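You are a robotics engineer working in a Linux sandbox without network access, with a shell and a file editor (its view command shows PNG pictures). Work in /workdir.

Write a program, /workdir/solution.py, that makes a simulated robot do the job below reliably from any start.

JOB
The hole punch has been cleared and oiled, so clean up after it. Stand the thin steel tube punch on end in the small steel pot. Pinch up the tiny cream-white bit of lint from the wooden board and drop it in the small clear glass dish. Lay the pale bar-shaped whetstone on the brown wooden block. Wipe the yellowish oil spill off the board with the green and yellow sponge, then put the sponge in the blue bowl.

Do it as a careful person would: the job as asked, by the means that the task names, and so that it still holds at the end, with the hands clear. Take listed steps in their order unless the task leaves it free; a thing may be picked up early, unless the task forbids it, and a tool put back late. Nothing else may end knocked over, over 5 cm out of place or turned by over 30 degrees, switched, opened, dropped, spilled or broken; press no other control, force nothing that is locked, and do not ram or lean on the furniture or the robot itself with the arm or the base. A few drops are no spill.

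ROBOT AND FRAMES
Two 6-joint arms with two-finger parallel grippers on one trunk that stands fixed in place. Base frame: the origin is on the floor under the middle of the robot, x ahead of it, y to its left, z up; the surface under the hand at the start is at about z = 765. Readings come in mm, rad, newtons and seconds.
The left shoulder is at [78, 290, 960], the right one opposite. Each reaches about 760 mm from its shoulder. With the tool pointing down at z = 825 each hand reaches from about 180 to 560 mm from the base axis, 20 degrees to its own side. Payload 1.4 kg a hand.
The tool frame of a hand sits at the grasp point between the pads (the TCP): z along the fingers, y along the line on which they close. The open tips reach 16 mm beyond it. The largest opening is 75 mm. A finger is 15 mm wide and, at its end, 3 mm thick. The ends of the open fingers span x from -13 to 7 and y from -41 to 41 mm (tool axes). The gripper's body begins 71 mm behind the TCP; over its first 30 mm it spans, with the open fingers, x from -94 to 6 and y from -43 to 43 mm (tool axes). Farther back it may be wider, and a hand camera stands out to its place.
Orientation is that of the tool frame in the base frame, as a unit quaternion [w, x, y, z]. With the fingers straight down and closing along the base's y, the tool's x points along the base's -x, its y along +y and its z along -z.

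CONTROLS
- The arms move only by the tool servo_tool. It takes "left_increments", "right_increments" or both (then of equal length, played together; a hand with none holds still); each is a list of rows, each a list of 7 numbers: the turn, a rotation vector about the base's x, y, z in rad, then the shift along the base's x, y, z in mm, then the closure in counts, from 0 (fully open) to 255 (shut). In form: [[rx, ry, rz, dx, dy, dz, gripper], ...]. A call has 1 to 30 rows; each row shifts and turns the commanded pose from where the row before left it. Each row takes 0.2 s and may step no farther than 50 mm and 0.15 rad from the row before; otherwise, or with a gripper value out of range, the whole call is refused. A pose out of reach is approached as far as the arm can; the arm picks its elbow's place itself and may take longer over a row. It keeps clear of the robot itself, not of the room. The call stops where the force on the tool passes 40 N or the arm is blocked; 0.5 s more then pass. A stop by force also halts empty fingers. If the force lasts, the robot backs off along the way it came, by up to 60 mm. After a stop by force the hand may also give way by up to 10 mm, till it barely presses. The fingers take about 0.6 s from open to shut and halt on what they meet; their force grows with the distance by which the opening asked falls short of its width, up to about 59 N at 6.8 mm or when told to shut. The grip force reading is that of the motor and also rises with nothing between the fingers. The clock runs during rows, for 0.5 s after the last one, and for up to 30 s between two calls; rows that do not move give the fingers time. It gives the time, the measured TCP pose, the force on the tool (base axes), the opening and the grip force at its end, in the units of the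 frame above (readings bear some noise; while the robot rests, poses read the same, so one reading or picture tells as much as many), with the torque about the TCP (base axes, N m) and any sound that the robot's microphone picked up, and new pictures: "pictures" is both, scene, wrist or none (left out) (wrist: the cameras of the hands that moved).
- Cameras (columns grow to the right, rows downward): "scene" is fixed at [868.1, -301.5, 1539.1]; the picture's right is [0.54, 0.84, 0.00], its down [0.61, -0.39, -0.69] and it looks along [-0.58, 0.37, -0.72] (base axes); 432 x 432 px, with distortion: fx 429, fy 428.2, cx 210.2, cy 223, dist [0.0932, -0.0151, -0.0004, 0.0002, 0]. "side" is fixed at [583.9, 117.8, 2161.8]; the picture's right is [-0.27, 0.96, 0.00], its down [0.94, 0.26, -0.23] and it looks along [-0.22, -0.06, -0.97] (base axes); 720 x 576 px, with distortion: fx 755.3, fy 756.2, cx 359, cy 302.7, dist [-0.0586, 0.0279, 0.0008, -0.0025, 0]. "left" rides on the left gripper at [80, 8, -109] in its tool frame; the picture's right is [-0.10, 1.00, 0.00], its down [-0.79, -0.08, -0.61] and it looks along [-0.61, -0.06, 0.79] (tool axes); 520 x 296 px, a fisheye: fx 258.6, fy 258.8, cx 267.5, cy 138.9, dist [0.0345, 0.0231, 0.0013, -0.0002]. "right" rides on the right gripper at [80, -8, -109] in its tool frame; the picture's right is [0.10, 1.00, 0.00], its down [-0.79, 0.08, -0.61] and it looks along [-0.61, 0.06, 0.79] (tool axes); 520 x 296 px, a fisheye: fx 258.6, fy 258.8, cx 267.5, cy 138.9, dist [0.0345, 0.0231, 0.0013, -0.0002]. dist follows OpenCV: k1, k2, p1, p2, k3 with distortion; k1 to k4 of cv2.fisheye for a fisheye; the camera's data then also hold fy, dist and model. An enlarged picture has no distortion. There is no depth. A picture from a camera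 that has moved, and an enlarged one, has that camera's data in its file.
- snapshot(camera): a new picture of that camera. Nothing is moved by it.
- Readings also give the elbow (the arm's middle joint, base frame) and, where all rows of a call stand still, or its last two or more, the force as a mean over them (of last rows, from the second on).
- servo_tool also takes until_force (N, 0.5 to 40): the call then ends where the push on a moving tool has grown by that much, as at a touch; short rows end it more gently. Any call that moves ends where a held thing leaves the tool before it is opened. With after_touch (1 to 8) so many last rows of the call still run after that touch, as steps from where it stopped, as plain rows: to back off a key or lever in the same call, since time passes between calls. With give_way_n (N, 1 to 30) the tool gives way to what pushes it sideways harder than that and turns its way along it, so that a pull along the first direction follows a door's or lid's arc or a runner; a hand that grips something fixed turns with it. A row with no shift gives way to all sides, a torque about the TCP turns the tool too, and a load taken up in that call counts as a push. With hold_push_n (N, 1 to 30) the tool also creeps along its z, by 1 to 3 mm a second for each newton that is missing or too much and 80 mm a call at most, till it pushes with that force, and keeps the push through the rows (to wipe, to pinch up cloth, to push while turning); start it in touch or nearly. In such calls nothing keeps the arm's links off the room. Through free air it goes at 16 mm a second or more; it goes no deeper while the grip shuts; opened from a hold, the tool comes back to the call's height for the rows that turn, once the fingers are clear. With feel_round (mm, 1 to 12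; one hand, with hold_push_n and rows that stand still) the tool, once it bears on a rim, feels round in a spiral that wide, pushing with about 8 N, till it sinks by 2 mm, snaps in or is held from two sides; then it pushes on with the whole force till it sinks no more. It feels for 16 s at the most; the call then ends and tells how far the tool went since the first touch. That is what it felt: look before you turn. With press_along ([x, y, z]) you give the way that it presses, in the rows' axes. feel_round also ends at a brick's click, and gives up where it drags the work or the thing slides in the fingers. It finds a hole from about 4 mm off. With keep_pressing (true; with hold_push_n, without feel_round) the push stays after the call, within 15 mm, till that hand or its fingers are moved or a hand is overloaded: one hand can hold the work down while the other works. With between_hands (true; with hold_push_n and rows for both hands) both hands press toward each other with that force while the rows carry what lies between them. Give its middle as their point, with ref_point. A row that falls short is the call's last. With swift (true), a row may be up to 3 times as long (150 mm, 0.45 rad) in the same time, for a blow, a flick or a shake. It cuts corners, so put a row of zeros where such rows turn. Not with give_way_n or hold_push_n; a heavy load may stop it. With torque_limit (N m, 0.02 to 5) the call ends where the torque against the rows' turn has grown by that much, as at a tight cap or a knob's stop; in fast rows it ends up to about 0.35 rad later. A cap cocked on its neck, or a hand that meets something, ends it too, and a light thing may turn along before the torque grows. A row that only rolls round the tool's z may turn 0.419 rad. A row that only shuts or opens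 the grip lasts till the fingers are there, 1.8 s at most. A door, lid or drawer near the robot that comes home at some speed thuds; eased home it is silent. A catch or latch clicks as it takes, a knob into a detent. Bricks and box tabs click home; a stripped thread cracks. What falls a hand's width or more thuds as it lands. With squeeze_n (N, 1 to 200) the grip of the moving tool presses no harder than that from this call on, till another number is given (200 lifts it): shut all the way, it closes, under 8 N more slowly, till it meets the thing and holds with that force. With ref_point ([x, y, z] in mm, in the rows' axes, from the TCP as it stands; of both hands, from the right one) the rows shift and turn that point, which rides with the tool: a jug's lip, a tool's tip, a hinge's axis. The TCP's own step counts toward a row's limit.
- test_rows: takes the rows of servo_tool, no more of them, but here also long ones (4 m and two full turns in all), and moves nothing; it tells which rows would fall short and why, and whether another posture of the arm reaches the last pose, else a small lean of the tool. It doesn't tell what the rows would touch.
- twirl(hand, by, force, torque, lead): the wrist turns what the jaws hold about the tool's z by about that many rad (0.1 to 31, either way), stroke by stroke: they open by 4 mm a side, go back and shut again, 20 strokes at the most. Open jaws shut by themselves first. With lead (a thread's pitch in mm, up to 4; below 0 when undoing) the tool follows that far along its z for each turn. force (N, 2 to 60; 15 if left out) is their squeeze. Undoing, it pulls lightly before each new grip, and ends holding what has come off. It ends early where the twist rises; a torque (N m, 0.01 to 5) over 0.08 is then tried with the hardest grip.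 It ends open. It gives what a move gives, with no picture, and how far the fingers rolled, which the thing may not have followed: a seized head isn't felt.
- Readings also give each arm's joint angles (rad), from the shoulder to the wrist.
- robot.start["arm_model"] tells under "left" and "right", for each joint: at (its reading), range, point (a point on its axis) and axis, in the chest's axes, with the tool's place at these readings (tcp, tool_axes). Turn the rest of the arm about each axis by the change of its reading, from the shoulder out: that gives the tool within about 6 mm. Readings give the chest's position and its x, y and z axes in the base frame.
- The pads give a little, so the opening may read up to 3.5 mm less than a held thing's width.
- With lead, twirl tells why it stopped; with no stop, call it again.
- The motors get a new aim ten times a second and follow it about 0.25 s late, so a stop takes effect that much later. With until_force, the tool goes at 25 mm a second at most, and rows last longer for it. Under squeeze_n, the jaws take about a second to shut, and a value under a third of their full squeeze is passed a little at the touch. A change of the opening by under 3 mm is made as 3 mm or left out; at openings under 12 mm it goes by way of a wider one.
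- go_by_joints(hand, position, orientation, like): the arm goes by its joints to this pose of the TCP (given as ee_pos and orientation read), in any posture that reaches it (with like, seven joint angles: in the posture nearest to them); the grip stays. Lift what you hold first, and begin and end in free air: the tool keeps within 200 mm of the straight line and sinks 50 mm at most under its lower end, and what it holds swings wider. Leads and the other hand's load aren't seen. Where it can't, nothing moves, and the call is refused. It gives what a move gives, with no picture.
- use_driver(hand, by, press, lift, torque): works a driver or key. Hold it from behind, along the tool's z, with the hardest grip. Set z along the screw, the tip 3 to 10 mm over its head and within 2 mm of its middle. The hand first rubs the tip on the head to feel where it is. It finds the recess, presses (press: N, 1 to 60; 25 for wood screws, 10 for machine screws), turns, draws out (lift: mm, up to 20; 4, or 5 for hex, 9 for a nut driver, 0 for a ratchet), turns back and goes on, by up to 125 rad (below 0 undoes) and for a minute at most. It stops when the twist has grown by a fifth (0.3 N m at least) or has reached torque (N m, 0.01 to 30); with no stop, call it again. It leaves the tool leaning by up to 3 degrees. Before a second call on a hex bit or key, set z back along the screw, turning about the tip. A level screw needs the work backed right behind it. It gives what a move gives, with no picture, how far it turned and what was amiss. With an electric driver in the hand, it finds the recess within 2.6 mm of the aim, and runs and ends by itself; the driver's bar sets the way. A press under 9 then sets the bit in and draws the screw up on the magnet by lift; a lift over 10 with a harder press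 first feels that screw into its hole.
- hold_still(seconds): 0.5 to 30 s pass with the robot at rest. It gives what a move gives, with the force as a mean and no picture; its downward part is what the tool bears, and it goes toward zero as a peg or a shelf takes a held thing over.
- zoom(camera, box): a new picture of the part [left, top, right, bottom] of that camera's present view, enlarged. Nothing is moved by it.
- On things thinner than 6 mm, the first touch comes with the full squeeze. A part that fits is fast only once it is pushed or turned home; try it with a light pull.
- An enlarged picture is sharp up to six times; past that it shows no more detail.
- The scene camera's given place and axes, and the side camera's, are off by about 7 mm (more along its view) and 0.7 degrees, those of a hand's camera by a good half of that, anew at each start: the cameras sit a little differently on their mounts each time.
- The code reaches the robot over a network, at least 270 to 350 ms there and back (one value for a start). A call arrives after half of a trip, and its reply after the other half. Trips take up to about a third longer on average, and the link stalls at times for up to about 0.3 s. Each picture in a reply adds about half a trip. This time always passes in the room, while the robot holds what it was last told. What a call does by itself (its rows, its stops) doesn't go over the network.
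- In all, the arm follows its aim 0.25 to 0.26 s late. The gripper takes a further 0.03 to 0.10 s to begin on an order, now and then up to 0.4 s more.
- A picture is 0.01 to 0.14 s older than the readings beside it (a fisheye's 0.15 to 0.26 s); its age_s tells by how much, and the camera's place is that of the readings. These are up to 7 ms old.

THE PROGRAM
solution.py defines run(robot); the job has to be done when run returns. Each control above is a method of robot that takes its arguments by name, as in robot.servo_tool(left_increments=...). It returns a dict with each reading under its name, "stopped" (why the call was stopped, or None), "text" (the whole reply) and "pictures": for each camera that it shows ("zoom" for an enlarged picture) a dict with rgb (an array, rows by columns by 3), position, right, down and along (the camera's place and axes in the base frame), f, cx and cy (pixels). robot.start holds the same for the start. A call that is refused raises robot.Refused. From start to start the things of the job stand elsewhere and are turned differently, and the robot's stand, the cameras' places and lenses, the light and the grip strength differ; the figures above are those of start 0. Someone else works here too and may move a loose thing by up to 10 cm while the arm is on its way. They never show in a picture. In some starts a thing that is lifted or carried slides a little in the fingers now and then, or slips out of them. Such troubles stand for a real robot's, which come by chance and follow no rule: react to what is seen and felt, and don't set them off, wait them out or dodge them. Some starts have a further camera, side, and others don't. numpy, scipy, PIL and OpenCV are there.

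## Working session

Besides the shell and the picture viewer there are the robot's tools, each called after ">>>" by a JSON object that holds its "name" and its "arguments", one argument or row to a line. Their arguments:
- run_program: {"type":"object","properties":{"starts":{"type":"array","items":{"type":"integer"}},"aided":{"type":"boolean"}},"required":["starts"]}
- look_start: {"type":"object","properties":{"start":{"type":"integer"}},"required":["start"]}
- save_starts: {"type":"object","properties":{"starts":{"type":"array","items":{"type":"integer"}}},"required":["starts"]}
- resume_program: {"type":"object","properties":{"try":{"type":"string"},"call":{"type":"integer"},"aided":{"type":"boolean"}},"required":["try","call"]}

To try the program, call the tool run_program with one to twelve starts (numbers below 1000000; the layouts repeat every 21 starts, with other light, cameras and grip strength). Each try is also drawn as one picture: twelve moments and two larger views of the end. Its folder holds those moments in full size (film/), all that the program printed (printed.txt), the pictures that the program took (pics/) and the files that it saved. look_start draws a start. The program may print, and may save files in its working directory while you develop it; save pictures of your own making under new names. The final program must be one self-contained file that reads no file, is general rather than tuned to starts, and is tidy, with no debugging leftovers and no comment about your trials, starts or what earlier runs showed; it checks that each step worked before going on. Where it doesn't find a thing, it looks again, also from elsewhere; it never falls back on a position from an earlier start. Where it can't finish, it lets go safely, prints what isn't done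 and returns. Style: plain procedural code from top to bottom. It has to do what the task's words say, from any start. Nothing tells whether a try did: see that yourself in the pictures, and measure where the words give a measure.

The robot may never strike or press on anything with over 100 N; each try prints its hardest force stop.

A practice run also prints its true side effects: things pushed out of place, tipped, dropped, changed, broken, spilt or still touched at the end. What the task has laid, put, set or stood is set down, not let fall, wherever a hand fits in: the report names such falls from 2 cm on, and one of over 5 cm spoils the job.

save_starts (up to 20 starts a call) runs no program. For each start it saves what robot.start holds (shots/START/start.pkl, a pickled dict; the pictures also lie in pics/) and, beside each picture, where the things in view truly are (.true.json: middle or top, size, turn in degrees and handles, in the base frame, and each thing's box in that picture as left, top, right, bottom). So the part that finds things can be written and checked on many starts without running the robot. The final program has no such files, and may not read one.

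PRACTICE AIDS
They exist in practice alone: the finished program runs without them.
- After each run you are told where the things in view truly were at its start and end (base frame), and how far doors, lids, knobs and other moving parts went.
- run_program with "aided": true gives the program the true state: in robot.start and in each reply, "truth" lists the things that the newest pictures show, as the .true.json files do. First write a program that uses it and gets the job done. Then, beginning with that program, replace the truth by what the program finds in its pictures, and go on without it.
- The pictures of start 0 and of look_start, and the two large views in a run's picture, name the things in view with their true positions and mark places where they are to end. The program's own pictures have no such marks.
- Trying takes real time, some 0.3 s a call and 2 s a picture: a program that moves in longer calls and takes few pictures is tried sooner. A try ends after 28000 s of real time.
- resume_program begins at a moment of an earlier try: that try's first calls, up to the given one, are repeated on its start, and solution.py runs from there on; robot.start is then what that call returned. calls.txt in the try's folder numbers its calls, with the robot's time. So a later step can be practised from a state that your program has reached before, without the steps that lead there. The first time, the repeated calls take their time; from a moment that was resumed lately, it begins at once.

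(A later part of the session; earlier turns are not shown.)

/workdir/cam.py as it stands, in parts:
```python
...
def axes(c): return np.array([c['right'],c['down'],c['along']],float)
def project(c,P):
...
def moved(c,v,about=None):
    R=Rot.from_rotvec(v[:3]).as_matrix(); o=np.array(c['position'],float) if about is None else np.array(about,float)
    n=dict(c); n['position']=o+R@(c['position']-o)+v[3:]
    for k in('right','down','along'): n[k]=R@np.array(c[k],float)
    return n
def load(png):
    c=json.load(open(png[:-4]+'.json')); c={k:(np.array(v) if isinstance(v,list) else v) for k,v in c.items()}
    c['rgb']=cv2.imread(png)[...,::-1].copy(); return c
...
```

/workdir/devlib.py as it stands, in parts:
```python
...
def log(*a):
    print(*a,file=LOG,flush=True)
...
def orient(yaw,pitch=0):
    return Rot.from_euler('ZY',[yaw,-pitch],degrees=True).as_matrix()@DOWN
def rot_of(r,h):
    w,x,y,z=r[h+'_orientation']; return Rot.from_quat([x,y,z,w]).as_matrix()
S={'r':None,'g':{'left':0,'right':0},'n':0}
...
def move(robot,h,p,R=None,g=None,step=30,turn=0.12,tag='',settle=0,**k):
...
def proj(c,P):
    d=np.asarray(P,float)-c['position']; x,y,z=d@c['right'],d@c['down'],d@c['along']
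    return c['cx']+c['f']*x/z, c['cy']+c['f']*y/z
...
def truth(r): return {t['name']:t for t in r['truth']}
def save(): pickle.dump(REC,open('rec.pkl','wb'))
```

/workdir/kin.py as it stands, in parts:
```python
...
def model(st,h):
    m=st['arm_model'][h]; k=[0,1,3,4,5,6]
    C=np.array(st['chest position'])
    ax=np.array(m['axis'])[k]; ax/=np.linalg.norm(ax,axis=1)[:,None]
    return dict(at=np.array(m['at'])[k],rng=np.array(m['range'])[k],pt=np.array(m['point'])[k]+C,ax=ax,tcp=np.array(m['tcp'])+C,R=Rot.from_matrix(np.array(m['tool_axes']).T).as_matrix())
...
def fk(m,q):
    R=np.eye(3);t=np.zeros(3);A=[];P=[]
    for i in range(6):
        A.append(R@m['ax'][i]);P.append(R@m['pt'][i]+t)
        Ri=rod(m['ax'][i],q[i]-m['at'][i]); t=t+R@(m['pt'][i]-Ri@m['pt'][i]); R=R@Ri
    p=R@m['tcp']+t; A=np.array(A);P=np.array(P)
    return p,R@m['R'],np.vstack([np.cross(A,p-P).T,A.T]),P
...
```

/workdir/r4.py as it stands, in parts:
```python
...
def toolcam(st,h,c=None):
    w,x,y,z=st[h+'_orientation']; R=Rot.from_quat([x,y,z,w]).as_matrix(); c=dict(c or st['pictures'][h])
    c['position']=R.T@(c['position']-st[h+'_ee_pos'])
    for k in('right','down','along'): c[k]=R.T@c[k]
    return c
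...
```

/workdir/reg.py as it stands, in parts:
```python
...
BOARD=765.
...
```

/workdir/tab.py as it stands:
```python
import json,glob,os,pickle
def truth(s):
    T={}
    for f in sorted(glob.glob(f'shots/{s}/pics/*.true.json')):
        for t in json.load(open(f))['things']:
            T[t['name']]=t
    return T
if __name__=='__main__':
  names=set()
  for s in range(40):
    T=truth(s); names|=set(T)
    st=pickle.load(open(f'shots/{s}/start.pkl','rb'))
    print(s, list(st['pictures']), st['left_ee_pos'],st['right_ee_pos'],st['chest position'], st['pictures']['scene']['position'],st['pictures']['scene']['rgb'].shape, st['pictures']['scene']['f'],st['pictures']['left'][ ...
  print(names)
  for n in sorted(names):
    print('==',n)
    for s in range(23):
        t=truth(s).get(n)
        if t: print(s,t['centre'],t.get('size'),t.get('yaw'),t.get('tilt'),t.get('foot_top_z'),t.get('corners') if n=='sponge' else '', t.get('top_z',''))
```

```bash
cd /workdir; cat > r6.py <<'E'
from reg import *
from tab import truth
np.set_printoptions(suppress=True,linewidth=200,precision=1)
OBS=pickle.load(open('obs.pkl','rb'))
EDGE=np.array([(40.3,12),(41.3,10),(42.2,5),(43,0),(44,-5),(45,-10),(46.7,-15),(48.5,-20),(50.5,-25),(52.5,-30)])
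def mount(tc,grey):
    i=[[6,s*(y-1.2),z] for s in(-1,1) for y,z in EDGE]; o=[[6,s*(y+1.2),z] for s in(-1,1) for y,z in EDGE]
    i+=[[6,s*38.6,12] for s in(-1,1)]*4; o+=[[6,s*38.6,17.5] for s in(-1,1)]*4
    i+=[[6,s*y,z] for s in(-1,1) for y,z in((37.3,10),(36.4,5),(35.4,0),(34.4,-5))]; o+=[[6,s*y,z] for s in(-1,1) for y,z in((35,10),(34,5),(33,0),(32,-5))]
    P=np.array([i,o]); best=np.zeros(3); g=cv2.GaussianBlur(np.log(grey.astype(np.float32)+10),(0,0),0.6)
    A=axes(tc)
    for steps in([np.arange(-11,11.1,.5)]*2+[np.arange(-10,10.1,2)],[np.arange(-.6,.61,.2)]*2+[np.arange(-2,2.1,.5)]):
        D=best+np.stack(np.meshgrid(*steps),-1).reshape(-1,3)@A
        uv=project(tc,P[:,None]-D[None,:,None]).astype(np.float32)
        a,b=[cv2.remap(g,u[...,0],u[...,1],cv2.INTER_LINEAR) for u in uv]
        sc=np.clip(b-a,-.3,.9).mean(1); best=D[sc.argmax()]
    return best,sc.max()
def onplane(C,d,P,z):
    r=(P-C)@Rot.from_rotvec(d[:3]).as_matrix().T; o=C+d[3:]; return o+r*((z-o[2])/r[...,2:])
def handpose(M,r,h,dq):
    q=np.array(r[h+'_joint angles'])[[0,1,3,4,5,6]]
    p0,R0,J,_=fk(M,q); e=J@dq
    w,x,y,z=r[h+'_orientation']; R=Rot.from_quat([x,y,z,w]).as_matrix()
    p1,R1,_,_=fk(M,q+dq)
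    return r[h+'_ee_pos']+p1-p0,R1@R0.T@R
def wc(tc,p,R,m):
    c=dict(tc); c['position']=p+R@(tc['position']+m)
    for k in('right','down','along'): c[k]=R@tc[k]
    return c
if __name__=='__main__':
 for run,(fix,obs) in OBS.items():
    s=int(run[-1]); st=pickle.load(open(f'shots/{s}/start.pkl','rb')); M={h:model(st,h) for h in('left','right')}
    mt={}
    for h in M:
        o=[x for x in obs if x[1]==h and x[2][h+'_width']>74][:4]
        for x in o: print(h,*mount(toolcam(x[2],h,x[3]),x[3]['rgb'].mean(2)))
        mt[h],sc=mount(toolcam(o[0][2],h,o[0][3]),np.mean([x[3]['rgb'].mean(2) for x in o],0)); print('mount',h,mt[h],sc)
    obs=[x for x in obs if len(x[4])>50]
    for name,use in(('all',obs),('first4',[x for h in M for x in [y for y in obs if y[1]==h][:4]]),('first2',[x for h in M for x in [y for y in obs if y[1]==h][:2]])):
        D=[(h,r,toolcam(r,h,c),P[::len(P)//40],U[::len(P)//40]) for n,h,r,c,P,U in use]
        sig=np.r_[[.008]*3,[5]*3,[.015,.015,.015,.04,.04,.05]*2]
        def res(x):
            x=x*sig; out=[]
            for h,r,tc,P,U in D:
                p,R=handpose(M[h],r,h,x[6:12] if h=='left' else x[12:])
                out.append((project(wc(tc,p,R,mt[h]),onplane(fix['position'],x[:6],P,BOARD))-U).ravel()/4)
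            return np.r_[np.concatenate(out),x/sig]
        x=least_squares(res,np.zeros(18)).x*sig
        print(run,name,'cam',np.degrees(x[:3]).round(2),x[3:6],'L',np.degrees(x[6:12]),'R',np.degrees(x[12:]))
        T=json.load(open(f'shots/{s}/pics/000_scene.true.json'))['things']; c2=moved(st['pictures']['scene'],x[:6])
        print('  box err px',[(project(c2,t['centre'])-[(t['box'][0]+t['box'][2])/2,(t['box'][1]+t['box'][3])/2]).round(1).tolist() for t in T if t['name'] in('fine hole punch','glass dish','sponge','burnishing block')])
        E=[]
        for n,h,r,c,P,U in obs:
            p,R=handpose(M[h],r,h,x[6:12] if h=='left' else x[12:]); cc=wc(toolcam(r,h,c),p,R,mt[h]); W=onplane(fix['position'],x[:6],P,BOARD)
            v=least_squares(lambda v:np.r_[(project(moved(cc,v,p),W)-U).ravel(),v[:3]*40,v[3:]/4],np.zeros(6),x_scale=[.01]*3+[2]*3).x
            E.append(f"{n}{h[0]}:{np.degrees(np.linalg.norm(v[:3])):.1f}/{v[3]:.0f},{v[4]:.0f},{v[5]:.0f}")
        print('  ',' '.join(E))
E
python3 r6.py
```

```text
left [2.  4.2 0.6] 0.8612299
left [1.  3.3 3.5] 0.67695326
left [0.9 4.8 3.6] 0.6439219
left [ 2.5  3.8 -0.3] 0.83222467
mount left [1.8 4.2 1.7] 0.83379567
right [ 1.2  1.1 -1.7] 0.8150079
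right [ 0.8  0.9 -1.4] 0.80232686
right [0.9 0.7 0.6] 0.71364456
right [0.  0.5 0. ] 0.49805376
mount right [ 0.8  0.9 -0.7] 0.802398
005_start2 all cam [ 0.4  0.3 -0.7] [ 1.9 -9.6 -9.8] L [ 1.7 -0.6  1.1 -1.8 -0.  -0.6] R [-0.5 -0.4  1.5  1.   0.2  0. ]
  box err px [[-0.2, 3.8], [1.8, 4.5], [1.3, 4.1], [2.6, 1.8]]
   8r:0.8/-4,-7,4 9r:1.6/-3,-5,2 10r:0.8/-4,-4,1 11r:0.5/1,-2,-1 15r:1.2/0,-0,-2 26r:0.6/-2,1,2 30l:1.3/-4,3,5 31l:1.9/-5,-2,1 32l:1.3/-4,-2,-1 33l:1.4/-4,1,4 34l:1.0/-9,0,2 35l:0.8/-5,1,2 46l:1.4/-1,-3,3 48l:0.9/-3,1,3 50l:0.9/1,0,3 51l:0.7/-2,0,2 52l:1.3/-4,1,2 53l:0.9/-2,1,1 57l:1.1/-5,1,4 63l:0.6/0,2,3
005_start2 first4 cam [ 0.3  0.2 -0.5] [ 0.6 -2.6 -4.5] L [ 1.3 -1.   1.5 -1.9 -0.1 -0.5] R [-1.  -0.9  1.8  1.1 -0.1 -0.6]
  box err px [[0.1, 3.6], [1.3, 4.0], [1.3, 3.3], [1.3, 1.6]]
   8r:0.6/-2,-5,3 9r:1.2/-2,-3,1 10r:0.8/-2,-1,0 11r:0.4/0,0,-1 15r:0.9/1,1,-3 26r:0.3/-0,4,1 30l:1.1/-5,4,6 31l:1.7/-6,-2,1 32l:1.2/-4,-1,-1 33l:1.2/-5,1,4 34l:1.0/-9,0,1 35l:0.7/-6,1,1 46l:1.3/-1,-1,4 48l:0.7/-3,2,3 50l:1.1/0,1,3 51l:0.6/-2,2,2 52l:1.1/-5,2,2 53l:0.7/-3,2,0 57l:0.9/-6,1,4 63l:0.5/-0,2,2
005_start2 first2 cam [ 0.4 -0.3 -0.2] [-1.3 -1.  -5.9] L [ 0.7  0.   0.1 -1.9  0.3 -0.2] R [-0.5 -0.5  0.7  0.2  0.2 -0.2]
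  box err px [[1.6, 0.0], [2.5, 0.5], [2.6, -0.5], [2.6, -1.4]]
   8r:1.6/3,-4,0 9r:1.0/3,-2,-1 10r:2.4/1,-1,-4 11r:1.3/7,-5,-3 15r:1.2/6,0,-3 26r:1.5/1,4,-4 30l:0.5/-1,2,2 31l:1.0/-3,-1,-1 32l:1.4/-2,-3,-1 33l:0.6/-2,1,1 34l:1.1/-8,-2,1 35l:1.1/-4,-1,2 46l:1.4/2,-5,1 48l:0.8/-1,-1,2 50l:1.5/3,-2,3 51l:0.7/0,-2,0 52l:1.0/-2,1,2 53l:0.8/-1,1,1 57l:0.6/-3,-2,2 63l:0.7/3,-2,3
left [ 1.5 -0.2 -2.7] 0.8221505
left [ 1.3 -0.6 -0.9] 0.6138322
left [ 1.  -0.2 -2.4] 0.82567155
left [ 2.2 -0.3 -2.1] 0.80608535
mount left [ 1.4 -0.1 -2.1] 0.83835536
right [-0.2  1.2  1. ] 0.7105837
right [-0.8  1.4  2.4] 0.6230502
right [-0.3  1.3  0.9] 0.6095674
right [-0.6  1.1  0.7] 0.6975933
mount right [-0.3  1.2  0.9] 0.7931092
005_start3 all cam [-0.1 -0.4  0.2] [ 8.3  2.9 16.3] L [-0.1  0.7 -0.6  1.9 -0.1  0.5] R [ 1.2 -1.9  3.3 -3.9  3.2 -0.8]
  box err px [[3.4, 1.3], [1.2, 1.4], [0.9, -0.9], [-0.6, 1.1]]
   7r:1.0/-3,-10,10 8r:1.1/-3,-7,6 9r:1.8/-4,1,7 10r:1.3/-1,-0,7 17r:1.5/-3,-2,3 20r:1.0/-1,1,4 22r:0.7/0,1,3 24r:0.7/0,1,3 25r:0.7/2,3,5 29l:1.5/-2,2,2 30l:1.3/-1,0,1 31l:1.7/0,-2,1 32l:1.1/0,2,1 33l:1.4/-3,-4,3 34l:1.1/-1,-4,4 39l:0.7/-3,-1,-4 42l:1.5/-1,1,-5 45l:0.8/-0,-3,2 47l:0.9/-2,-0,3 49l:0.9/-2,-0,2 50l:0.8/-2,-1,1 51l:0.8/-2,3,2 52l:0.9/-2,-0,2 56l:1.0/-1,-3,2 60l:1.1/-2,2,2 62l:0.4/-1,1,1
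005_start3 first4 cam [ 0.2 -0.1  0.5] [-1.4  3.4 -2. ] L [-0.8  0.4  0.7  0.3 -0.1  0.1] R [ 2.   0.3  0.1 -2.   3.7 -0.4]
  box err px [[0.0, 0.1], [-0.9, 1.8], [-3.5, 0.3], [0.6, 2.3]]
   7r:1.1/-5,-7,2 8r:1.5/-3,-7,2 9r:1.2/-5,-1,1 10r:1.8/-1,0,1 17r:1.3/-7,-2,-1 20r:0.9/-6,-0,2 22r:0.8/-4,-1,2 24r:0.8/-4,-1,2 25r:0.9/-2,1,2 29l:1.2/-3,-2,1 30l:1.2/-3,-2,1 31l:1.1/-2,-4,1 32l:0.9/-1,-0,-0 33l:1.0/-5,-8,2 34l:0.7/-3,-8,4 39l:0.9/-5,-5,-4 42l:1.4/-8,1,-5 45l:0.4/-1,-10,2 47l:0.5/-2,-6,4 49l:0.6/-1,-6,3 50l:0.5/-2,-7,1 51l:0.5/-2,-2,3 52l:0.6/-1,-4,2 56l:0.5/-3,-10,1 60l:0.6/-6,-6,2 62l:0.4/-7,-7,-2
005_start3 first2 cam [ 0.4 -0.2  0.5] [-0.8 -0.6  0.8] L [-0.5  0.4  0.2  0.6  0.2  0.9] R [ 0.9 -0.6  0.4 -1.8  3.7 -1. ]
  box err px [[0.6, -0.8], [-0.4, 1.1], [-2.6, -0.7], [0.7, 1.8]]
   7r:0.3/-1,-1,-0 8r:0.9/-2,-0,-2 9r:1.8/-5,6,-1 10r:1.5/-0,6,-2 17r:2.0/-7,4,-3 20r:1.1/-6,7,-1 22r:1.2/-5,7,-1 24r:1.2/-4,7,-1 25r:1.1/-2,8,-0 29l:0.9/-2,-1,-1 30l:0.8/-1,-2,-2 31l:1.1/-1,-3,-0 32l:0.6/0,1,-2 33l:1.1/-4,-6,0 34l:1.0/-2,-6,2 39l:1.2/-4,-3,-6 42l:1.6/-5,2,-7 45l:0.5/-1,-10,0 47l:0.4/-2,-6,2 49l:0.6/-2,-6,2 50l:0.5/-2,-7,-1 51l:0.4/-1,-1,1 52l:0.7/-1,-4,1 56l:0.7/-2,-9,-0 60l:0.6/-5,-5,-0 62l:0.4/-6,-5,-3
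```

```bash
cd /workdir; cat > e3.py <<'E'
def az(h,p): return np.degrees(np.arctan2(p[1]-(300 if h=='left' else -300),p[0]-60))
def tiles(robot):
    c=robot.start['pictures']['scene']; n=c['rgb'].shape[0]
    P=np.array([[x,y,765] for x in range(200,741,20) for y in range(-420,481,20)]); U=np.array([proj(c,p) for p in P])
    U=U[((U>=0)&(U<n)).all(1)]; size=int(300*c['f']/np.linalg.norm(P.mean(0)-c['position']))
    lo,hi=U.min(0),U.max(0); k=np.ceil((hi-lo)/size).astype(int); size=int(((hi-lo)/k).max())+4
    for u in np.linspace(lo[0],hi[0]-size,k[0]):
        for v in np.linspace(lo[1],hi[1]-size,k[1]):
            u0,v0=int(np.clip(u,0,n-size)),int(np.clip(v,0,n-size))
            if ((U>[u0,v0])&(U<[u0+size,v0+size])).all(1).sum()>12:
                r=robot.zoom(camera='scene',box=[u0,v0,u0+size,v0+size]); S['n']+=1; REC.append((S['n'],'tile','scene',{'truth':r.get('truth')},r['pictures']))
def look(robot,h,name,P,head,pitch,tool,g=0):
    R=orient(head,pitch); move(robot,h,np.array(P)-R@tool,R,g=g,step=48,turn=.145,pictures='wrist',tag=name)
def run(robot):
  try:
    S['r']=robot.start; T=truth(robot.start); C=lambda n:np.array(T[n]['centre'])
    REC.append((0,'start','scene',{a:b for a,b in robot.start.items() if a!='pictures'},robot.start['pictures']))
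    rows={}
    for h,s in(('left',1),('right',-1)):
        d=np.array([209,513*s,960])-S['r'][h+'_ee_pos']; w=Rot.from_matrix(orient(55*s,15)@rot_of(S['r'],h).T).as_rotvec()
        rows[h+'_increments']=[[*(w/12),*(d/12),0]]*12
    S['r']=robot.servo_tool(**rows)
    tiles(robot)
    sh=C('glass dish')-[400,13,774]
    h='right'; P=np.array([268,-240,768.])+sh
    look(robot,h,'punch',P,40,-5,[0,0,120])
    look(robot,h,'punch2',P+[7,15,0],64,-28,[-20,0,55],150)
    p=C('tool pot')+[0,0,25]; look(robot,h,'pot',p,az(h,p),15,[-15,45,115])
    move(robot,h,[230,-400,930],orient(-20,15),step=48,turn=.145)
    h='left'; p=np.array([260,50,767.])+sh
    look(robot,h,'lint',p,-35,0,[0,0,110])
    look(robot,h,'lint2',p,-35,0,[0,0,30],170)
    p=C('glass dish'); look(robot,h,'dish',p,-30,10,[5,0,80],235)
    p=C('burnishing block'); look(robot,h,'block',p,az(h,p),25,[-60,0,160])
    p=C('whetstone')+[0,0,20]; look(robot,h,'stone',p,0,10,[-60,0,140])
    p=C('water bowl')+[0,0,28]; look(robot,h,'bowl',p,0,10,[-40,90,90])
    p=C('sponge')+[0,0,16]; look(robot,h,'sponge',p,0,0,[-10,0,100])
  finally: save()
E
cat devlib.py e3.py > solution.py
```

```text
(no output)
```

>>> {"name": "run_program", "arguments": {
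  "starts": [1,5,6,9,11,13,18,20],
  "aided": true
}}

```text
start 1: the program ran to its end; ended at 30 s after 18 calls; force stops 0; side effects: sponge was laid on the spill, not wiped over it; picture: runs/006_start1/film.png
truly, at the start (base frame, mm): fine hole punch middle [318.0, -190.0, 768.0], turned 64.0 degrees; tool pot middle [548.0, -146.0, 793.0], turned 143.0 degrees; glass dish middle [450.0, 63.0, 774.0], turned -90.0 degrees; whetstone middle [549.0, 180.0, 788.0], turned 0.0 degrees; burnishing block middle [610.0, 2.0, 776.0], turned 80.0 degrees; sponge middle [316.0, 381.0, 781.0]; water bowl middle [498.0, 316.0, 793.0], turned -7.0 degrees; cobbler's hammer middle [451.0, -348.0, 778.0], turned 46.0 degrees; looped strap middle [557.0, -236.0, 773.0], its own corners [[205.0, -161.0, 762.0], [435.0, -531.0, 791.0], [718.0, -282.0, 765.0], [710.0, -125.0, 766.0]], 93% lying open; steel rule middle [534.0, 498.0, 762.0], turned 14.0 degrees; lighter middle [670.0, 350.0, 770.0], turned -90.0 degrees; leather scrap middle [690.0, 260.0, 766.0], turned -90.0 degrees
truly, at the end (base frame, mm): fine hole punch middle [318.0, -190.0, 768.0], turned 64.0 degrees; tool pot middle [548.0, -146.0, 793.0], turned 143.0 degrees; bit of lint middle [310.0, 100.0, 767.0], turned -90.0 degrees; glass dish middle [450.0, 63.0, 774.0], turned -90.0 degrees; whetstone middle [549.0, 180.0, 788.0], turned 0.0 degrees; burnishing block middle [610.0, 2.0, 776.0], turned 80.0 degrees; sponge middle [316.0, 381.0, 781.0]; water bowl middle [498.0, 316.0, 793.0], turned -7.0 degrees; stitched belt middle [365.0, -420.0, 775.0], its own corners [[344.0, 66.0, 766.0], [300.0, -916.0, 770.0], [416.0, -693.0, 779.0], [379.0, -266.0, 766.0]],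 100% lying open; steel rule middle [534.0, 498.0, 762.0], turned 14.0 degrees; belt blank middle [438.0, -515.0, 734.0], its own corners [[861.0, -514.0, 771.0], [223.0, -516.0, 758.0], [226.0, -435.0, 464.0], [862.0, -532.0, 772.0]], 100% lying open; belt blank middle [444.0, -507.0, 728.0], its own corners [[797.0, -480.0, 768.0], [197.0, -485.0, 436.0], [216.0, -533.0, 751.0], [886.0, -504.0, 770.0]], 100% lying open; cobbler's hammer middle [451.0, -348.0, 778.0], turned 46.0 degrees; belt blank middle [459.0, -472.0, 726.0], its own corners [[577.0, -439.0, 781.0], [411.0, -504.0, 797.0], [239.0, -429.0, 424.0], [911.0, -478.0, 764.0]], 100% lying open; belt blank middle [456.0, -509.0, 737.0], its own corners [[869.0, -487.0, 766.0], [245.0, -459.0, 505.0], [245.0, -477.0, 502.0], [629.0, -524.0, 767.0]], 100% lying open; belt blank middle [424.0, -557.0, 721.0], its own corners [[850.0, -534.0, 773.0], [190.0, -517.0, 418.0], [195.0, -568.0, 715.0], [420.0, -581.0, 779.0]], 100% lying open
truly, parts that move: gas lever slides from 0 (shut) to 3 (open) mm: -0 at the start, -0 to -0 on the way, -0 at the end; spark wheel turns from 0 (shut) to 360 (open) degrees: -0 at the start, -0 to -0 on the way, -0 at the end

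start 5: the program ran to its end; ended at 31 s after 21 calls; force stops 0; side effects: sponge was laid on the spill, not wiped over it; picture: runs/006_start5/film.png
truly, at the start (base frame, mm): fine hole punch middle [268.0, -290.0, 768.0], turned 64.0 degrees; tool pot middle [431.0, -184.0, 790.0], turned -89.0 degrees; glass dish middle [400.0, -37.0, 774.0], turned -90.0 degrees; whetstone middle [499.0, 80.0, 788.0], turned 0.0 degrees; burnishing block middle [570.0, -139.0, 776.0], turned -77.0 degrees; sponge middle [314.0, 246.0, 781.0]; water bowl middle [490.0, 227.0, 793.0], turned 142.0 degrees; steel rule middle [484.0, 398.0, 762.0], turned 14.0 degrees; lighter middle [620.0, 250.0, 770.0], turned -90.0 degrees; leather scrap middle [640.0, 160.0, 766.0], turned -90.0 degrees; looped strap middle [509.0, -333.0, 773.0], its own corners [[160.0, -255.0, 763.0], [385.0, -631.0, 791.0], [666.0, -378.0, 765.0], [667.0, -213.0, 766.0]], 96% lying open; cobbler's hammer middle [401.0, -448.0, 778.0], turned 46.0 degrees; scrap of card middle [583.0, 384.0, 760.0], its own corners [[519.0, 390.0, 760.0], [524.0, 358.0, 760.0], [648.0, 377.0, 760.0], [643.0, 410.0, 760.0]], 100% lying open; oily skewer middle [620.0, -100.0, 766.0], turned -90.0 degrees
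truly, at the end (base frame, mm): fine hole punch middle [268.0, -290.0, 768.0], turned 64.0 degrees; tool pot middle [431.0, -184.0, 790.0], turned -89.0 degrees; bit of lint middle [260.0, 0.0, 767.0], turned -90.0 degrees; glass dish middle [400.0, -37.0, 774.0], turned -90.0 degrees; whetstone middle [499.0, 80.0, 788.0], turned 0.0 degrees; burnishing block middle [570.0, -139.0, 776.0], turned -77.0 degrees; sponge middle [314.0, 246.0, 781.0]; water bowl middle [490.0, 227.0, 793.0], turned 142.0 degrees; stitched belt middle [315.0, -520.0, 775.0], its own corners [[294.0, -34.0, 766.0], [250.0, -1016.0, 770.0], [366.0, -793.0, 779.0], [329.0, -366.0, 766.0]], 100% lying open; cobbler's hammer middle [401.0, -448.0, 778.0], turned 46.0 degrees; steel rule middle [484.0, 398.0, 762.0], turned 14.0 degrees; belt blank middle [409.0, -572.0, 726.0], its own corners [[527.0, -539.0, 781.0], [361.0, -604.0, 797.0], [189.0, -529.0, 424.0], [861.0, -578.0, 764.0]], 100% lying open; looped strap middle [509.0, -333.0, 773.0], its own corners [[160.0, -255.0, 763.0], [385.0, -631.0, 791.0], [666.0, -378.0, 765.0], [667.0, -213.0, 766.0]], 96% lying open; gas lever middle [610.0, 219.0, 770.0], slid to -0.0 (shut 0.0, open 3.0); belt blank middle [388.0, -615.0, 734.0], its own corners [[811.0, -614.0, 771.0], [173.0, -616.0, 758.0], [176.0, -535.0, 464.0], [812.0, -632.0, 772.0]], 100% lying open; belt blank middle [394.0, -607.0, 728.0], its own corners [[747.0, -580.0, 768.0], [147.0, -585.0, 436.0], [166.0, -633.0, 751.0], [836.0, -604.0, 770.0]], 100% lying open
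truly, parts that move: spark wheel turns from 0 (shut) to 360 (open) degrees: -0 at the start, -0 to -0 on the way, -0 at the end; gas lever slides from 0 (shut) to 3 (open) mm: -0 at the start, -0 to -0 on the way, -0 at the end

start 6: the program ran to its end; ended at 33 s after 24 calls; force stops 0; side effects: sponge was laid on the spill, not wiped over it; picture: runs/006_start6/film.png
truly, at the start (base frame, mm): fine hole punch middle [268.0, -190.0, 768.0], turned 64.0 degrees; tool pot middle [417.0, -98.0, 790.0], turned 160.0 degrees; glass dish middle [400.0, 63.0, 774.0], turned -90.0 degrees; whetstone middle [499.0, 180.0, 788.0], turned 0.0 degrees; burnishing block middle [547.0, -2.0, 776.0], turned 88.0 degrees; sponge middle [319.0, 374.0, 781.0]; water bowl middle [515.0, 328.0, 793.0], turned 92.0 degrees; cobbler's hammer middle [401.0, -348.0, 778.0], turned 47.0 degrees; looped strap middle [509.0, -233.0, 773.0], its own corners [[160.0, -155.0, 763.0], [385.0, -531.0, 791.0], [666.0, -277.0, 765.0], [667.0, -113.0, 766.0]], 96% lying open; stitched belt middle [315.0, -420.0, 775.0], its own corners [[294.0, 66.0, 766.0], [250.0, -916.0, 770.0], [366.0, -693.0, 779.0], [330.0, -266.0, 766.0]], 100% lying open; belt blank middle [409.0, -472.0, 726.0], its own corners [[527.0, -438.0, 781.0], [361.0, -504.0, 797.0], [189.0, -429.0, 424.0], [861.0, -478.0, 764.0]], 100% lying open; belt blank middle [406.0, -509.0, 737.0], its own corners [[819.0, -487.0, 766.0], [195.0, -459.0, 505.0], [195.0, -477.0, 502.0], [579.0, -524.0, 767.0]], 100% lying open; belt blank middle [429.0, -514.0, 735.0], its own corners [[759.0, -500.0, 770.0], [183.0, -517.0, 751.0], [189.0, -464.0, 482.0], [881.0, -524.0, 761.0]], 100% lying open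; belt blank middle [394.0, -507.0, 728.0], its own corners [[748.0, -480.0, 768.0], [147.0, -485.0, 436.0], [166.0, -533.0, 751.0], [837.0, -504.0, 770.0]], 100% lying open; belt blank middle [388.0, -515.0, 734.0], its own corners [[811.0, -513.0, 771.0], [173.0, -516.0, 758.0], [176.0, -435.0, 464.0], [812.0, -531.0, 772.0]], 100% lying open; belt blank middle [430.0, -506.0, 727.0], its own corners [[799.0, -484.0, 764.0], [198.0, -487.0, 450.0], [198.0, -505.0, 449.0], [890.0, -509.0, 761.0]], 100% lying open
truly, at the end (base frame, mm): fine hole punch middle [268.0, -190.0, 768.0], turned 64.0 degrees; tool pot middle [417.0, -98.0, 790.0], turned 160.0 degrees; bit of lint middle [260.0, 100.0, 767.0], turned -90.0 degrees; glass dish middle [400.0, 63.0, 774.0], turned -90.0 degrees; whetstone middle [499.0, 180.0, 788.0], turned 0.0 degrees; burnishing block middle [547.0, -2.0, 776.0], turned 88.0 degrees; sponge middle [319.0, 374.0, 781.0]; water bowl middle [515.0, 328.0, 793.0], turned 92.0 degrees; stitched belt middle [315.0, -420.0, 775.0], its own corners [[294.0, 66.0, 766.0], [250.0, -916.0, 770.0], [366.0, -693.0, 779.0], [330.0, -266.0, 766.0]], 100% lying open; steel rule middle [484.0, 498.0, 762.0], turned 14.0 degrees; cobbler's hammer middle [401.0, -348.0, 778.0], turned 47.0 degrees; belt blank middle [388.0, -515.0, 734.0], its own corners [[811.0, -513.0, 771.0], [173.0, -516.0, 758.0], [176.0, -435.0, 464.0], [812.0, -531.0, 772.0]], 100% lying open; belt blank middle [394.0, -507.0, 728.0], its own corners [[748.0, -480.0, 768.0], [147.0, -485.0, 436.0], [166.0, -533.0, 751.0], [837.0, -504.0, 770.0]], 100% lying open; belt blank middle [409.0, -472.0, 726.0], its own corners [[527.0, -438.0, 781.0], [361.0, -504.0, 797.0], [189.0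, -429.0, 424.0], [861.0, -478.0, 764.0]], 100% lying open; belt blank middle [406.0, -509.0, 737.0], its own corners [[819.0, -487.0, 766.0], [195.0, -459.0, 505.0], [195.0, -477.0, 502.0], [579.0, -524.0, 767.0]], 100% lying open; belt blank middle [400.0, -512.0, 722.0], its own corners [[842.0, -507.0, 768.0], [184.0, -399.0, 433.0], [185.0, -416.0, 427.0], [842.0, -524.0, 762.0]], 100% lying open

start 9: the program ran to its end; ended at 33 s after 21 calls; force stops 0; side effects: sponge was laid on the spill, not wiped over it; picture: runs/006_start9/film.png
truly, at the start (base frame, mm): fine hole punch middle [368.0, -290.0, 768.0], turned 64.0 degrees; tool pot middle [611.0, -232.0, 793.0], turned -69.0 degrees; glass dish middle [500.0, -37.0, 774.0], turned -90.0 degrees; whetstone middle [599.0, 80.0, 788.0], turned 0.0 degrees; burnishing block middle [613.0, -115.0, 776.0], turned -144.0 degrees; sponge middle [352.0, 279.0, 781.0]; water bowl middle [598.0, 275.0, 793.0], turned -159.0 degrees
truly, at the end (base frame, mm): fine hole punch middle [368.0, -290.0, 768.0], turned 64.0 degrees; tool pot middle [611.0, -232.0, 793.0], turned -69.0 degrees; bit of lint middle [360.0, 0.0, 767.0], turned -90.0 degrees; glass dish middle [500.0, -37.0, 774.0], turned -90.0 degrees; whetstone middle [599.0, 80.0, 788.0], turned 0.0 degrees; burnishing block middle [613.0, -115.0, 776.0], turned -144.0 degrees; sponge middle [352.0, 279.0, 781.0]; water bowl middle [598.0, 275.0, 793.0], turned -159.0 degrees; steel rule middle [584.0, 398.0, 762.0], turned 14.0 degrees; stitched belt middle [415.0, -520.0, 775.0], its own corners [[394.0, -34.0, 766.0], [350.0, -1016.0, 770.0], [466.0, -793.0, 779.0], [430.0, -366.0, 766.0]], 100% lying open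; scrap of card middle [683.0, 384.0, 760.0], its own corners [[619.0, 391.0, 760.0], [624.0, 358.0, 760.0], [748.0, 377.0, 760.0], [742.0, 410.0, 760.0]], 100% lying open; pattern strip middle [636.0, 486.0, 761.0], its own corners [[842.0, 607.0, 761.0], [420.0, 388.0, 762.0], [478.0, 392.0, 762.0], [851.0, 590.0, 761.0]], 100% lying open; cobbler's hammer middle [501.0, -448.0, 778.0], turned 47.0 degrees; lighter middle [720.0, 250.0, 770.0], turned -90.0 degrees; belt blank middle [488.0, -615.0, 734.0], its own corners [[911.0, -613.0, 771.0], [273.0, -616.0, 758.0], [276.0, -535.0, 464.0], [912.0, -631.0, 772.0]], 100% lying open; belt blank middle [494.0, -607.0, 728.0], its own corners [[848.0, -580.0, 768.0], [247.0, -585.0, 436.0], [266.0, -633.0, 751.0], [937.0, -604.0, 770.0]], 100% lying open
truly, parts that move: spark wheel turns from 0 (shut) to 360 (open) degrees: -0 at the start, -0 to -0 on the way, -0 at the end; gas lever slides from 0 (shut) to 3 (open) mm: -0 at the start, -0 to -0 on the way, -0 at the end

start 11: the program ran to its end; ended at 33 s after 23 calls; force stops 0; side effects: sponge was laid on the spill, not wiped over it; picture: runs/006_start11/film.png
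truly, at the start (base frame, mm): fine hole punch middle [368.0, -190.0, 768.0], turned 64.0 degrees; tool pot middle [650.0, -168.0, 790.0], turned 136.0 degrees; glass dish middle [500.0, 63.0, 774.0], turned -90.0 degrees; whetstone middle [599.0, 180.0, 788.0], turned 0.0 degrees; burnishing block middle [624.0, -33.0, 776.0], turned 163.0 degrees; sponge middle [369.0, 309.0, 781.0]; water bowl middle [580.0, 342.0, 793.0], turned -72.0 degrees; stitched belt middle [415.0, -420.0, 775.0], its own corners [[394.0, 66.0, 766.0], [350.0, -916.0, 770.0], [466.0, -693.0, 779.0], [430.0, -266.0, 766.0]], 100% lying open; belt blank middle [488.0, -515.0, 734.0], its own corners [[911.0, -513.0, 771.0], [273.0, -516.0, 758.0], [276.0, -435.0, 464.0], [912.0, -531.0, 772.0]], 100% lying open; belt blank middle [494.0, -507.0, 728.0], its own corners [[848.0, -480.0, 768.0], [247.0, -485.0, 436.0], [266.0, -533.0, 751.0], [937.0, -504.0, 770.0]], 100% lying open; cobbler's hammer middle [501.0, -348.0, 778.0], turned 47.0 degrees; belt blank middle [506.0, -509.0, 737.0], its own corners [[919.0, -487.0, 766.0], [295.0, -459.0, 505.0], [295.0, -477.0, 502.0], [679.0, -524.0, 767.0]], 100% lying open; belt blank middle [474.0, -557.0, 721.0], its own corners [[900.0, -534.0, 773.0], [240.0, -517.0, 418.0], [245.0, -568.0, 715.0], [470.0, -581.0, 779.0]], 100% lying open; belt blank middle [500.0, -534.0, 731.0], its own corners [[926.0, -522.0, 770.0], [276.0, -428.0, 482.0], [269.0, -527.0, 671.0], [808.0, -556.0, 767.0]], 100% lying open; belt blank middle [509.0, -472.0, 726.0], its own corners [[627.0, -438.0, 781.0], [461.0, -504.0, 797.0], [289.0, -429.0, 424.0], [961.0, -478.0, 764.0]], 100% lying open; belt blank middle [500.0, -512.0, 722.0], its own corners [[942.0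, -507.0, 768.0], [284.0, -399.0, 433.0], [285.0, -416.0, 427.0], [942.0, -524.0, 762.0]], 100% lying open
truly, at the end (base frame, mm): fine hole punch middle [368.0, -190.0, 768.0], turned 64.0 degrees; tool pot middle [650.0, -168.0, 790.0], turned 136.0 degrees; bit of lint middle [360.0, 100.0, 767.0], turned -90.0 degrees; glass dish middle [500.0, 63.0, 774.0], turned -90.0 degrees; whetstone middle [599.0, 180.0, 788.0], turned 0.0 degrees; burnishing block middle [624.0, -33.0, 776.0], turned 163.0 degrees; sponge middle [369.0, 309.0, 781.0]; water bowl middle [580.0, 342.0, 793.0], turned -72.0 degrees; stitched belt middle [415.0, -420.0, 775.0], its own corners [[394.0, 66.0, 766.0], [350.0, -916.0, 770.0], [466.0, -693.0, 779.0], [430.0, -266.0, 766.0]], 100% lying open; steel rule middle [584.0, 498.0, 762.0], turned 14.0 degrees; belt blank middle [488.0, -515.0, 734.0], its own corners [[911.0, -513.0, 771.0], [273.0, -516.0, 758.0], [276.0, -435.0, 464.0], [912.0, -531.0, 772.0]], 100% lying open; belt blank middle [494.0, -507.0, 728.0], its own corners [[848.0, -480.0, 768.0], [247.0, -485.0, 436.0], [266.0, -533.0, 751.0], [937.0, -504.0, 770.0]], 100% lying open; belt blank middle [474.0, -557.0, 721.0], its own corners [[900.0, -534.0, 773.0], [240.0, -517.0, 418.0], [245.0, -568.0, 715.0], [470.0, -581.0, 779.0]], 100% lying open; belt blank middle [509.0, -472.0, 726.0], its own corners [[627.0, -438.0, 781.0], [461.0, -504.0, 797.0], [289.0, -429.0, 424.0], [961.0, -478.0, 764.0]], 100% lying open; belt blank middle [506.0, -509.0, 737.0], its own corners [[919.0, -487.0, 766.0], [295.0, -459.0, 505.0], [295.0, -477.0, 502.0], [679.0, -524.0, 767.0]], 100% lying open; belt blank middle [500.0, -512.0, 722.0], its own corners [[942.0, -507.0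, 768.0], [284.0, -399.0, 433.0], [285.0, -416.0, 427.0], [942.0, -524.0, 762.0]], 100% lying open
truly, parts that move: gas lever slides from 0 (shut) to 3 (open) mm: -0 at the start, -0 to -0 on the way, -0 at the end; spark wheel turns from 0 (shut) to 360 (open) degrees: -0 at the start, -0 to -0 on the way, -0 at the end

start 13: the program ran to its end; ended at 30 s after 20 calls; force stops 0; side effects: sponge was laid on the spill, not wiped over it; picture: runs/006_start13/film.png
truly, at the start (base frame, mm): fine hole punch middle [368.0, -190.0, 768.0], turned 64.0 degrees; tool pot middle [635.0, -185.0, 790.0], turned 13.0 degrees; glass dish middle [500.0, 63.0, 774.0], turned -90.0 degrees; whetstone middle [599.0, 180.0, 788.0], turned 0.0 degrees; burnishing block middle [601.0, -35.0, 776.0], turned -105.0 degrees; sponge middle [350.0, 361.0, 781.0]; water bowl middle [603.0, 348.0, 793.0], turned 19.0 degrees; cobbler's hammer middle [501.0, -348.0, 778.0], turned 46.0 degrees; looped strap middle [609.0, -233.0, 773.0], its own corners [[260.0, -155.0, 763.0], [485.0, -531.0, 791.0], [766.0, -278.0, 765.0], [767.0, -113.0, 766.0]], 96% lying open
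truly, at the end (base frame, mm): fine hole punch middle [368.0, -190.0, 768.0], turned 64.0 degrees; tool pot middle [635.0, -185.0, 790.0], turned 13.0 degrees; bit of lint middle [360.0, 100.0, 767.0], turned -90.0 degrees; glass dish middle [500.0, 63.0, 774.0], turned -90.0 degrees; whetstone middle [599.0, 180.0, 788.0], turned 0.0 degrees; burnishing block middle [601.0, -35.0, 776.0], turned -105.0 degrees; sponge middle [350.0, 361.0, 781.0]; water bowl middle [603.0, 348.0, 793.0], turned 19.0 degrees; stitched belt middle [415.0, -420.0, 775.0], its own corners [[394.0, 66.0, 766.0], [350.0, -916.0, 770.0], [466.0, -693.0, 779.0], [429.0, -266.0, 766.0]], 100% lying open; steel rule middle [584.0, 498.0, 762.0], turned 14.0 degrees; belt blank middle [488.0, -515.0, 734.0], its own corners [[911.0, -514.0, 771.0], [273.0, -516.0, 758.0], [276.0, -435.0, 464.0], [912.0, -532.0, 772.0]], 100% lying open; belt blank middle [494.0, -507.0, 728.0], its own corners [[847.0, -480.0, 768.0], [247.0, -485.0, 436.0], [266.0, -533.0, 751.0], [936.0, -504.0, 770.0]], 100% lying open; belt blank middle [474.0, -557.0, 721.0], its own corners [[900.0, -534.0, 773.0], [240.0, -517.0, 418.0], [245.0, -568.0, 715.0], [470.0, -581.0, 779.0]], 100% lying open; scrap of card middle [683.0, 484.0, 760.0], its own corners [[619.0, 490.0, 760.0], [624.0, 458.0, 760.0], [748.0, 477.0, 760.0], [743.0, 510.0, 760.0]], 100% lying open; belt blank middle [451.0, -598.0, 716.0], its own corners [[719.0, -448.0, 785.0], [224.0, -558.0, 366.0], [632.0, -668.0, 777.0], [700.0, -658.0, 778.0]], 99% lying open; gas lever middle [710.0, 319.0, 770.0], slid to -0.0 (shut 0.0, open 3.0)
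truly, parts that move: gas lever slides from 0 (shut) to 3 (open) mm: -0 at the start, -0 to -0 on the way, -0 at the end; spark wheel turns from 0 (shut) to 360 (open) degrees: -0 at the start, -0 to -0 on the way, -0 at the end

start 18: the program ran to its end; ended at 33 s after 22 calls; force stops 1, the hardest at 40 N; side effects: sponge was laid on the spill, not wiped over it; picture: runs/006_start18/film.png
truly, at the start (base frame, mm): fine hole punch middle [368.0, -240.0, 768.0], turned 64.0 degrees; tool pot middle [511.0, -217.0, 790.0], turned -17.0 degrees; glass dish middle [500.0, 13.0, 774.0], turned -90.0 degrees; whetstone middle [599.0, 130.0, 788.0], turned 0.0 degrees; burnishing block middle [636.0, -95.0, 776.0], turned -9.0 degrees; sponge middle [326.0, 261.0, 781.0]; water bowl middle [570.0, 236.0, 793.0], turned -178.0 degrees; cobbler's hammer middle [501.0, -398.0, 778.0], turned 46.0 degrees; looped strap middle [609.0, -283.0, 773.0], its own corners [[260.0, -205.0, 763.0], [485.0, -581.0, 791.0], [766.0, -328.0, 765.0], [767.0, -163.0, 766.0]], 96% lying open; stitched belt middle [415.0, -470.0, 775.0], its own corners [[394.0, 16.0, 766.0], [350.0, -966.0, 770.0], [466.0, -743.0, 779.0], [429.0, -316.0, 766.0]], 100% lying open
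truly, at the end (base frame, mm): fine hole punch middle [368.0, -240.0, 768.0], turned 64.0 degrees; tool pot middle [511.0, -217.0, 790.0], turned -17.0 degrees; bit of lint middle [360.0, 50.0, 767.0], turned -90.0 degrees; glass dish middle [500.0, 13.0, 774.0], turned -90.0 degrees; whetstone middle [599.0, 130.0, 788.0], turned 0.0 degrees; burnishing block middle [636.0, -95.0, 776.0], turned -9.0 degrees; sponge middle [326.0, 261.0, 781.0]; water bowl middle [570.0, 236.0, 793.0], turned -178.0 degrees; stitched belt middle [415.0, -470.0, 775.0], its own corners [[394.0, 16.0, 766.0], [350.0, -966.0, 770.0], [466.0, -743.0, 779.0], [429.0, -316.0, 766.0]], 100% lying open; steel rule middle [584.0, 448.0, 762.0], turned 14.0 degrees; cobbler's hammer middle [501.0, -398.0, 778.0], turned 46.0 degrees; belt blank middle [488.0, -565.0, 734.0], its own corners [[911.0, -564.0, 771.0], [273.0, -566.0, 758.0], [276.0, -485.0, 464.0], [912.0, -582.0, 772.0]], 100% lying open; belt blank middle [494.0, -557.0, 728.0], its own corners [[847.0, -530.0, 768.0], [247.0, -535.0, 436.0], [266.0, -583.0, 751.0], [936.0, -554.0, 770.0]], 100% lying open; belt blank middle [509.0, -522.0, 726.0], its own corners [[627.0, -489.0, 781.0], [461.0, -554.0, 797.0], [289.0, -479.0, 424.0], [961.0, -528.0, 764.0]], 100% lying open; belt blank middle [506.0, -559.0, 737.0], its own corners [[919.0, -537.0, 766.0], [295.0, -509.0, 505.0], [295.0, -527.0, 502.0], [679.0, -574.0, 767.0]], 100% lying open; belt blank middle [500.0, -562.0, 722.0], its own corners [[941.0, -557.0, 768.0], [284.0, -449.0, 433.0], [284.0, -466.0, 427.0], [942.0, -574.0, 762.0]], 100% lying open
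truly, parts that move: gas lever slides from 0 (shut) to 3 (open) mm: -0 at the start, -0 to -0 on the way, -0 at the end; spark wheel turns from 0 (shut) to 360 (open) degrees: -0 at the start, -0 to -0 on the way, -0 at the end

start 20: the program ran to its end; ended at 30 s after 18 calls; force stops 0; side effects: sponge was laid on the spill, not wiped over it; picture: runs/006_start20/film.png
truly, at the start (base frame, mm): fine hole punch middle [318.0, -190.0, 768.0], turned 64.0 degrees; tool pot middle [561.0, -149.0, 794.0], turned -24.0 degrees; glass dish middle [450.0, 63.0, 774.0], turned -90.0 degrees; whetstone middle [549.0, 180.0, 788.0], turned 0.0 degrees; burnishing block middle [597.0, -6.0, 776.0], turned 9.0 degrees; sponge middle [380.0, 343.0, 781.0]; water bowl middle [547.0, 305.0, 793.0], turned 4.0 degrees; stitched belt middle [365.0, -420.0, 775.0], its own corners [[344.0, 66.0, 766.0], [300.0, -916.0, 770.0], [416.0, -693.0, 779.0], [379.0, -266.0, 766.0]], 100% lying open; cobbler's hammer middle [451.0, -348.0, 778.0], turned 46.0 degrees; belt blank middle [438.0, -515.0, 734.0], its own corners [[861.0, -514.0, 771.0], [223.0, -516.0, 758.0], [226.0, -435.0, 464.0], [862.0, -532.0, 772.0]], 100% lying open; belt blank middle [444.0, -507.0, 728.0], its own corners [[797.0, -480.0, 768.0], [197.0, -485.0, 436.0], [216.0, -533.0, 751.0], [886.0, -504.0, 770.0]], 100% lying open; belt blank middle [456.0, -509.0, 737.0], its own corners [[869.0, -487.0, 766.0], [244.0, -459.0, 505.0], [245.0, -477.0, 502.0], [629.0, -524.0, 767.0]], 100% lying open; belt blank middle [459.0, -472.0, 726.0], its own corners [[577.0, -439.0, 781.0], [411.0, -504.0, 797.0], [239.0, -429.0, 424.0], [911.0, -478.0, 764.0]], 100% lying open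; belt blank middle [450.0, -534.0, 731.0], its own corners [[876.0, -522.0, 770.0], [226.0, -428.0, 482.0], [219.0, -527.0, 671.0], [758.0, -556.0, 767.0]], 100% lying open; belt blank middle [464.0, -525.0, 736.0], its own corners [[900.0, -519.0, 766.0], [231.0, -423.0, 506.0], [231.0, -439.0, 499.0], [657.0, -548.0, 766.0]], 100% lying open; belt blank middle [450.0, -512.0, 722.0], its own corners [[891.0, -507.0, 768.0], [234.0, -399.0, 433.0], [234.0, -416.0, 427.0], [892.0, -524.0, 762.0]], 100% lying open
truly, at the end (base frame, mm): fine hole punch middle [318.0, -190.0, 768.0], turned 64.0 degrees; tool pot middle [561.0, -149.0, 794.0], turned -24.0 degrees; bit of lint middle [310.0, 100.0, 767.0], turned -90.0 degrees; glass dish middle [450.0, 63.0, 774.0], turned -90.0 degrees; whetstone middle [549.0, 180.0, 788.0], turned 0.0 degrees; burnishing block middle [597.0, -6.0, 776.0], turned 9.0 degrees; sponge middle [380.0, 343.0, 781.0]; water bowl middle [547.0, 305.0, 793.0], turned 4.0 degrees; stitched belt middle [365.0, -420.0, 775.0], its own corners [[344.0, 66.0, 766.0], [300.0, -916.0, 770.0], [416.0, -693.0, 779.0], [379.0, -266.0, 766.0]], 100% lying open; steel rule middle [534.0, 498.0, 762.0], turned 14.0 degrees; belt blank middle [438.0, -515.0, 734.0], its own corners [[861.0, -514.0, 771.0], [223.0, -516.0, 758.0], [226.0, -435.0, 464.0], [862.0, -532.0, 772.0]], 100% lying open; belt blank middle [444.0, -507.0, 728.0], its own corners [[797.0, -480.0, 768.0], [197.0, -485.0, 436.0], [216.0, -533.0, 751.0], [886.0, -504.0, 770.0]], 100% lying open; cobbler's hammer middle [451.0, -348.0, 778.0], turned 46.0 degrees; gas lever middle [660.0, 319.0, 770.0], slid to -0.0 (shut 0.0, open 3.0); belt blank middle [459.0, -472.0, 726.0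], its own corners [[577.0, -439.0, 781.0], [411.0, -504.0, 797.0], [239.0, -429.0, 424.0], [911.0, -478.0, 764.0]], 100% lying open; belt blank middle [456.0, -509.0, 737.0], its own corners [[869.0, -487.0, 766.0], [244.0, -459.0, 505.0], [245.0, -477.0, 502.0], [629.0, -524.0, 767.0]], 100% lying open
truly, parts that move: gas lever slides from 0 (shut) to 3 (open) mm: -0 at the start, -0 to -0 on the way, -0 at the end; spark wheel turns from 0 (shut) to 360 (open) degrees: -0 at the start, -0 to -0 on the way, -0 at the end
```

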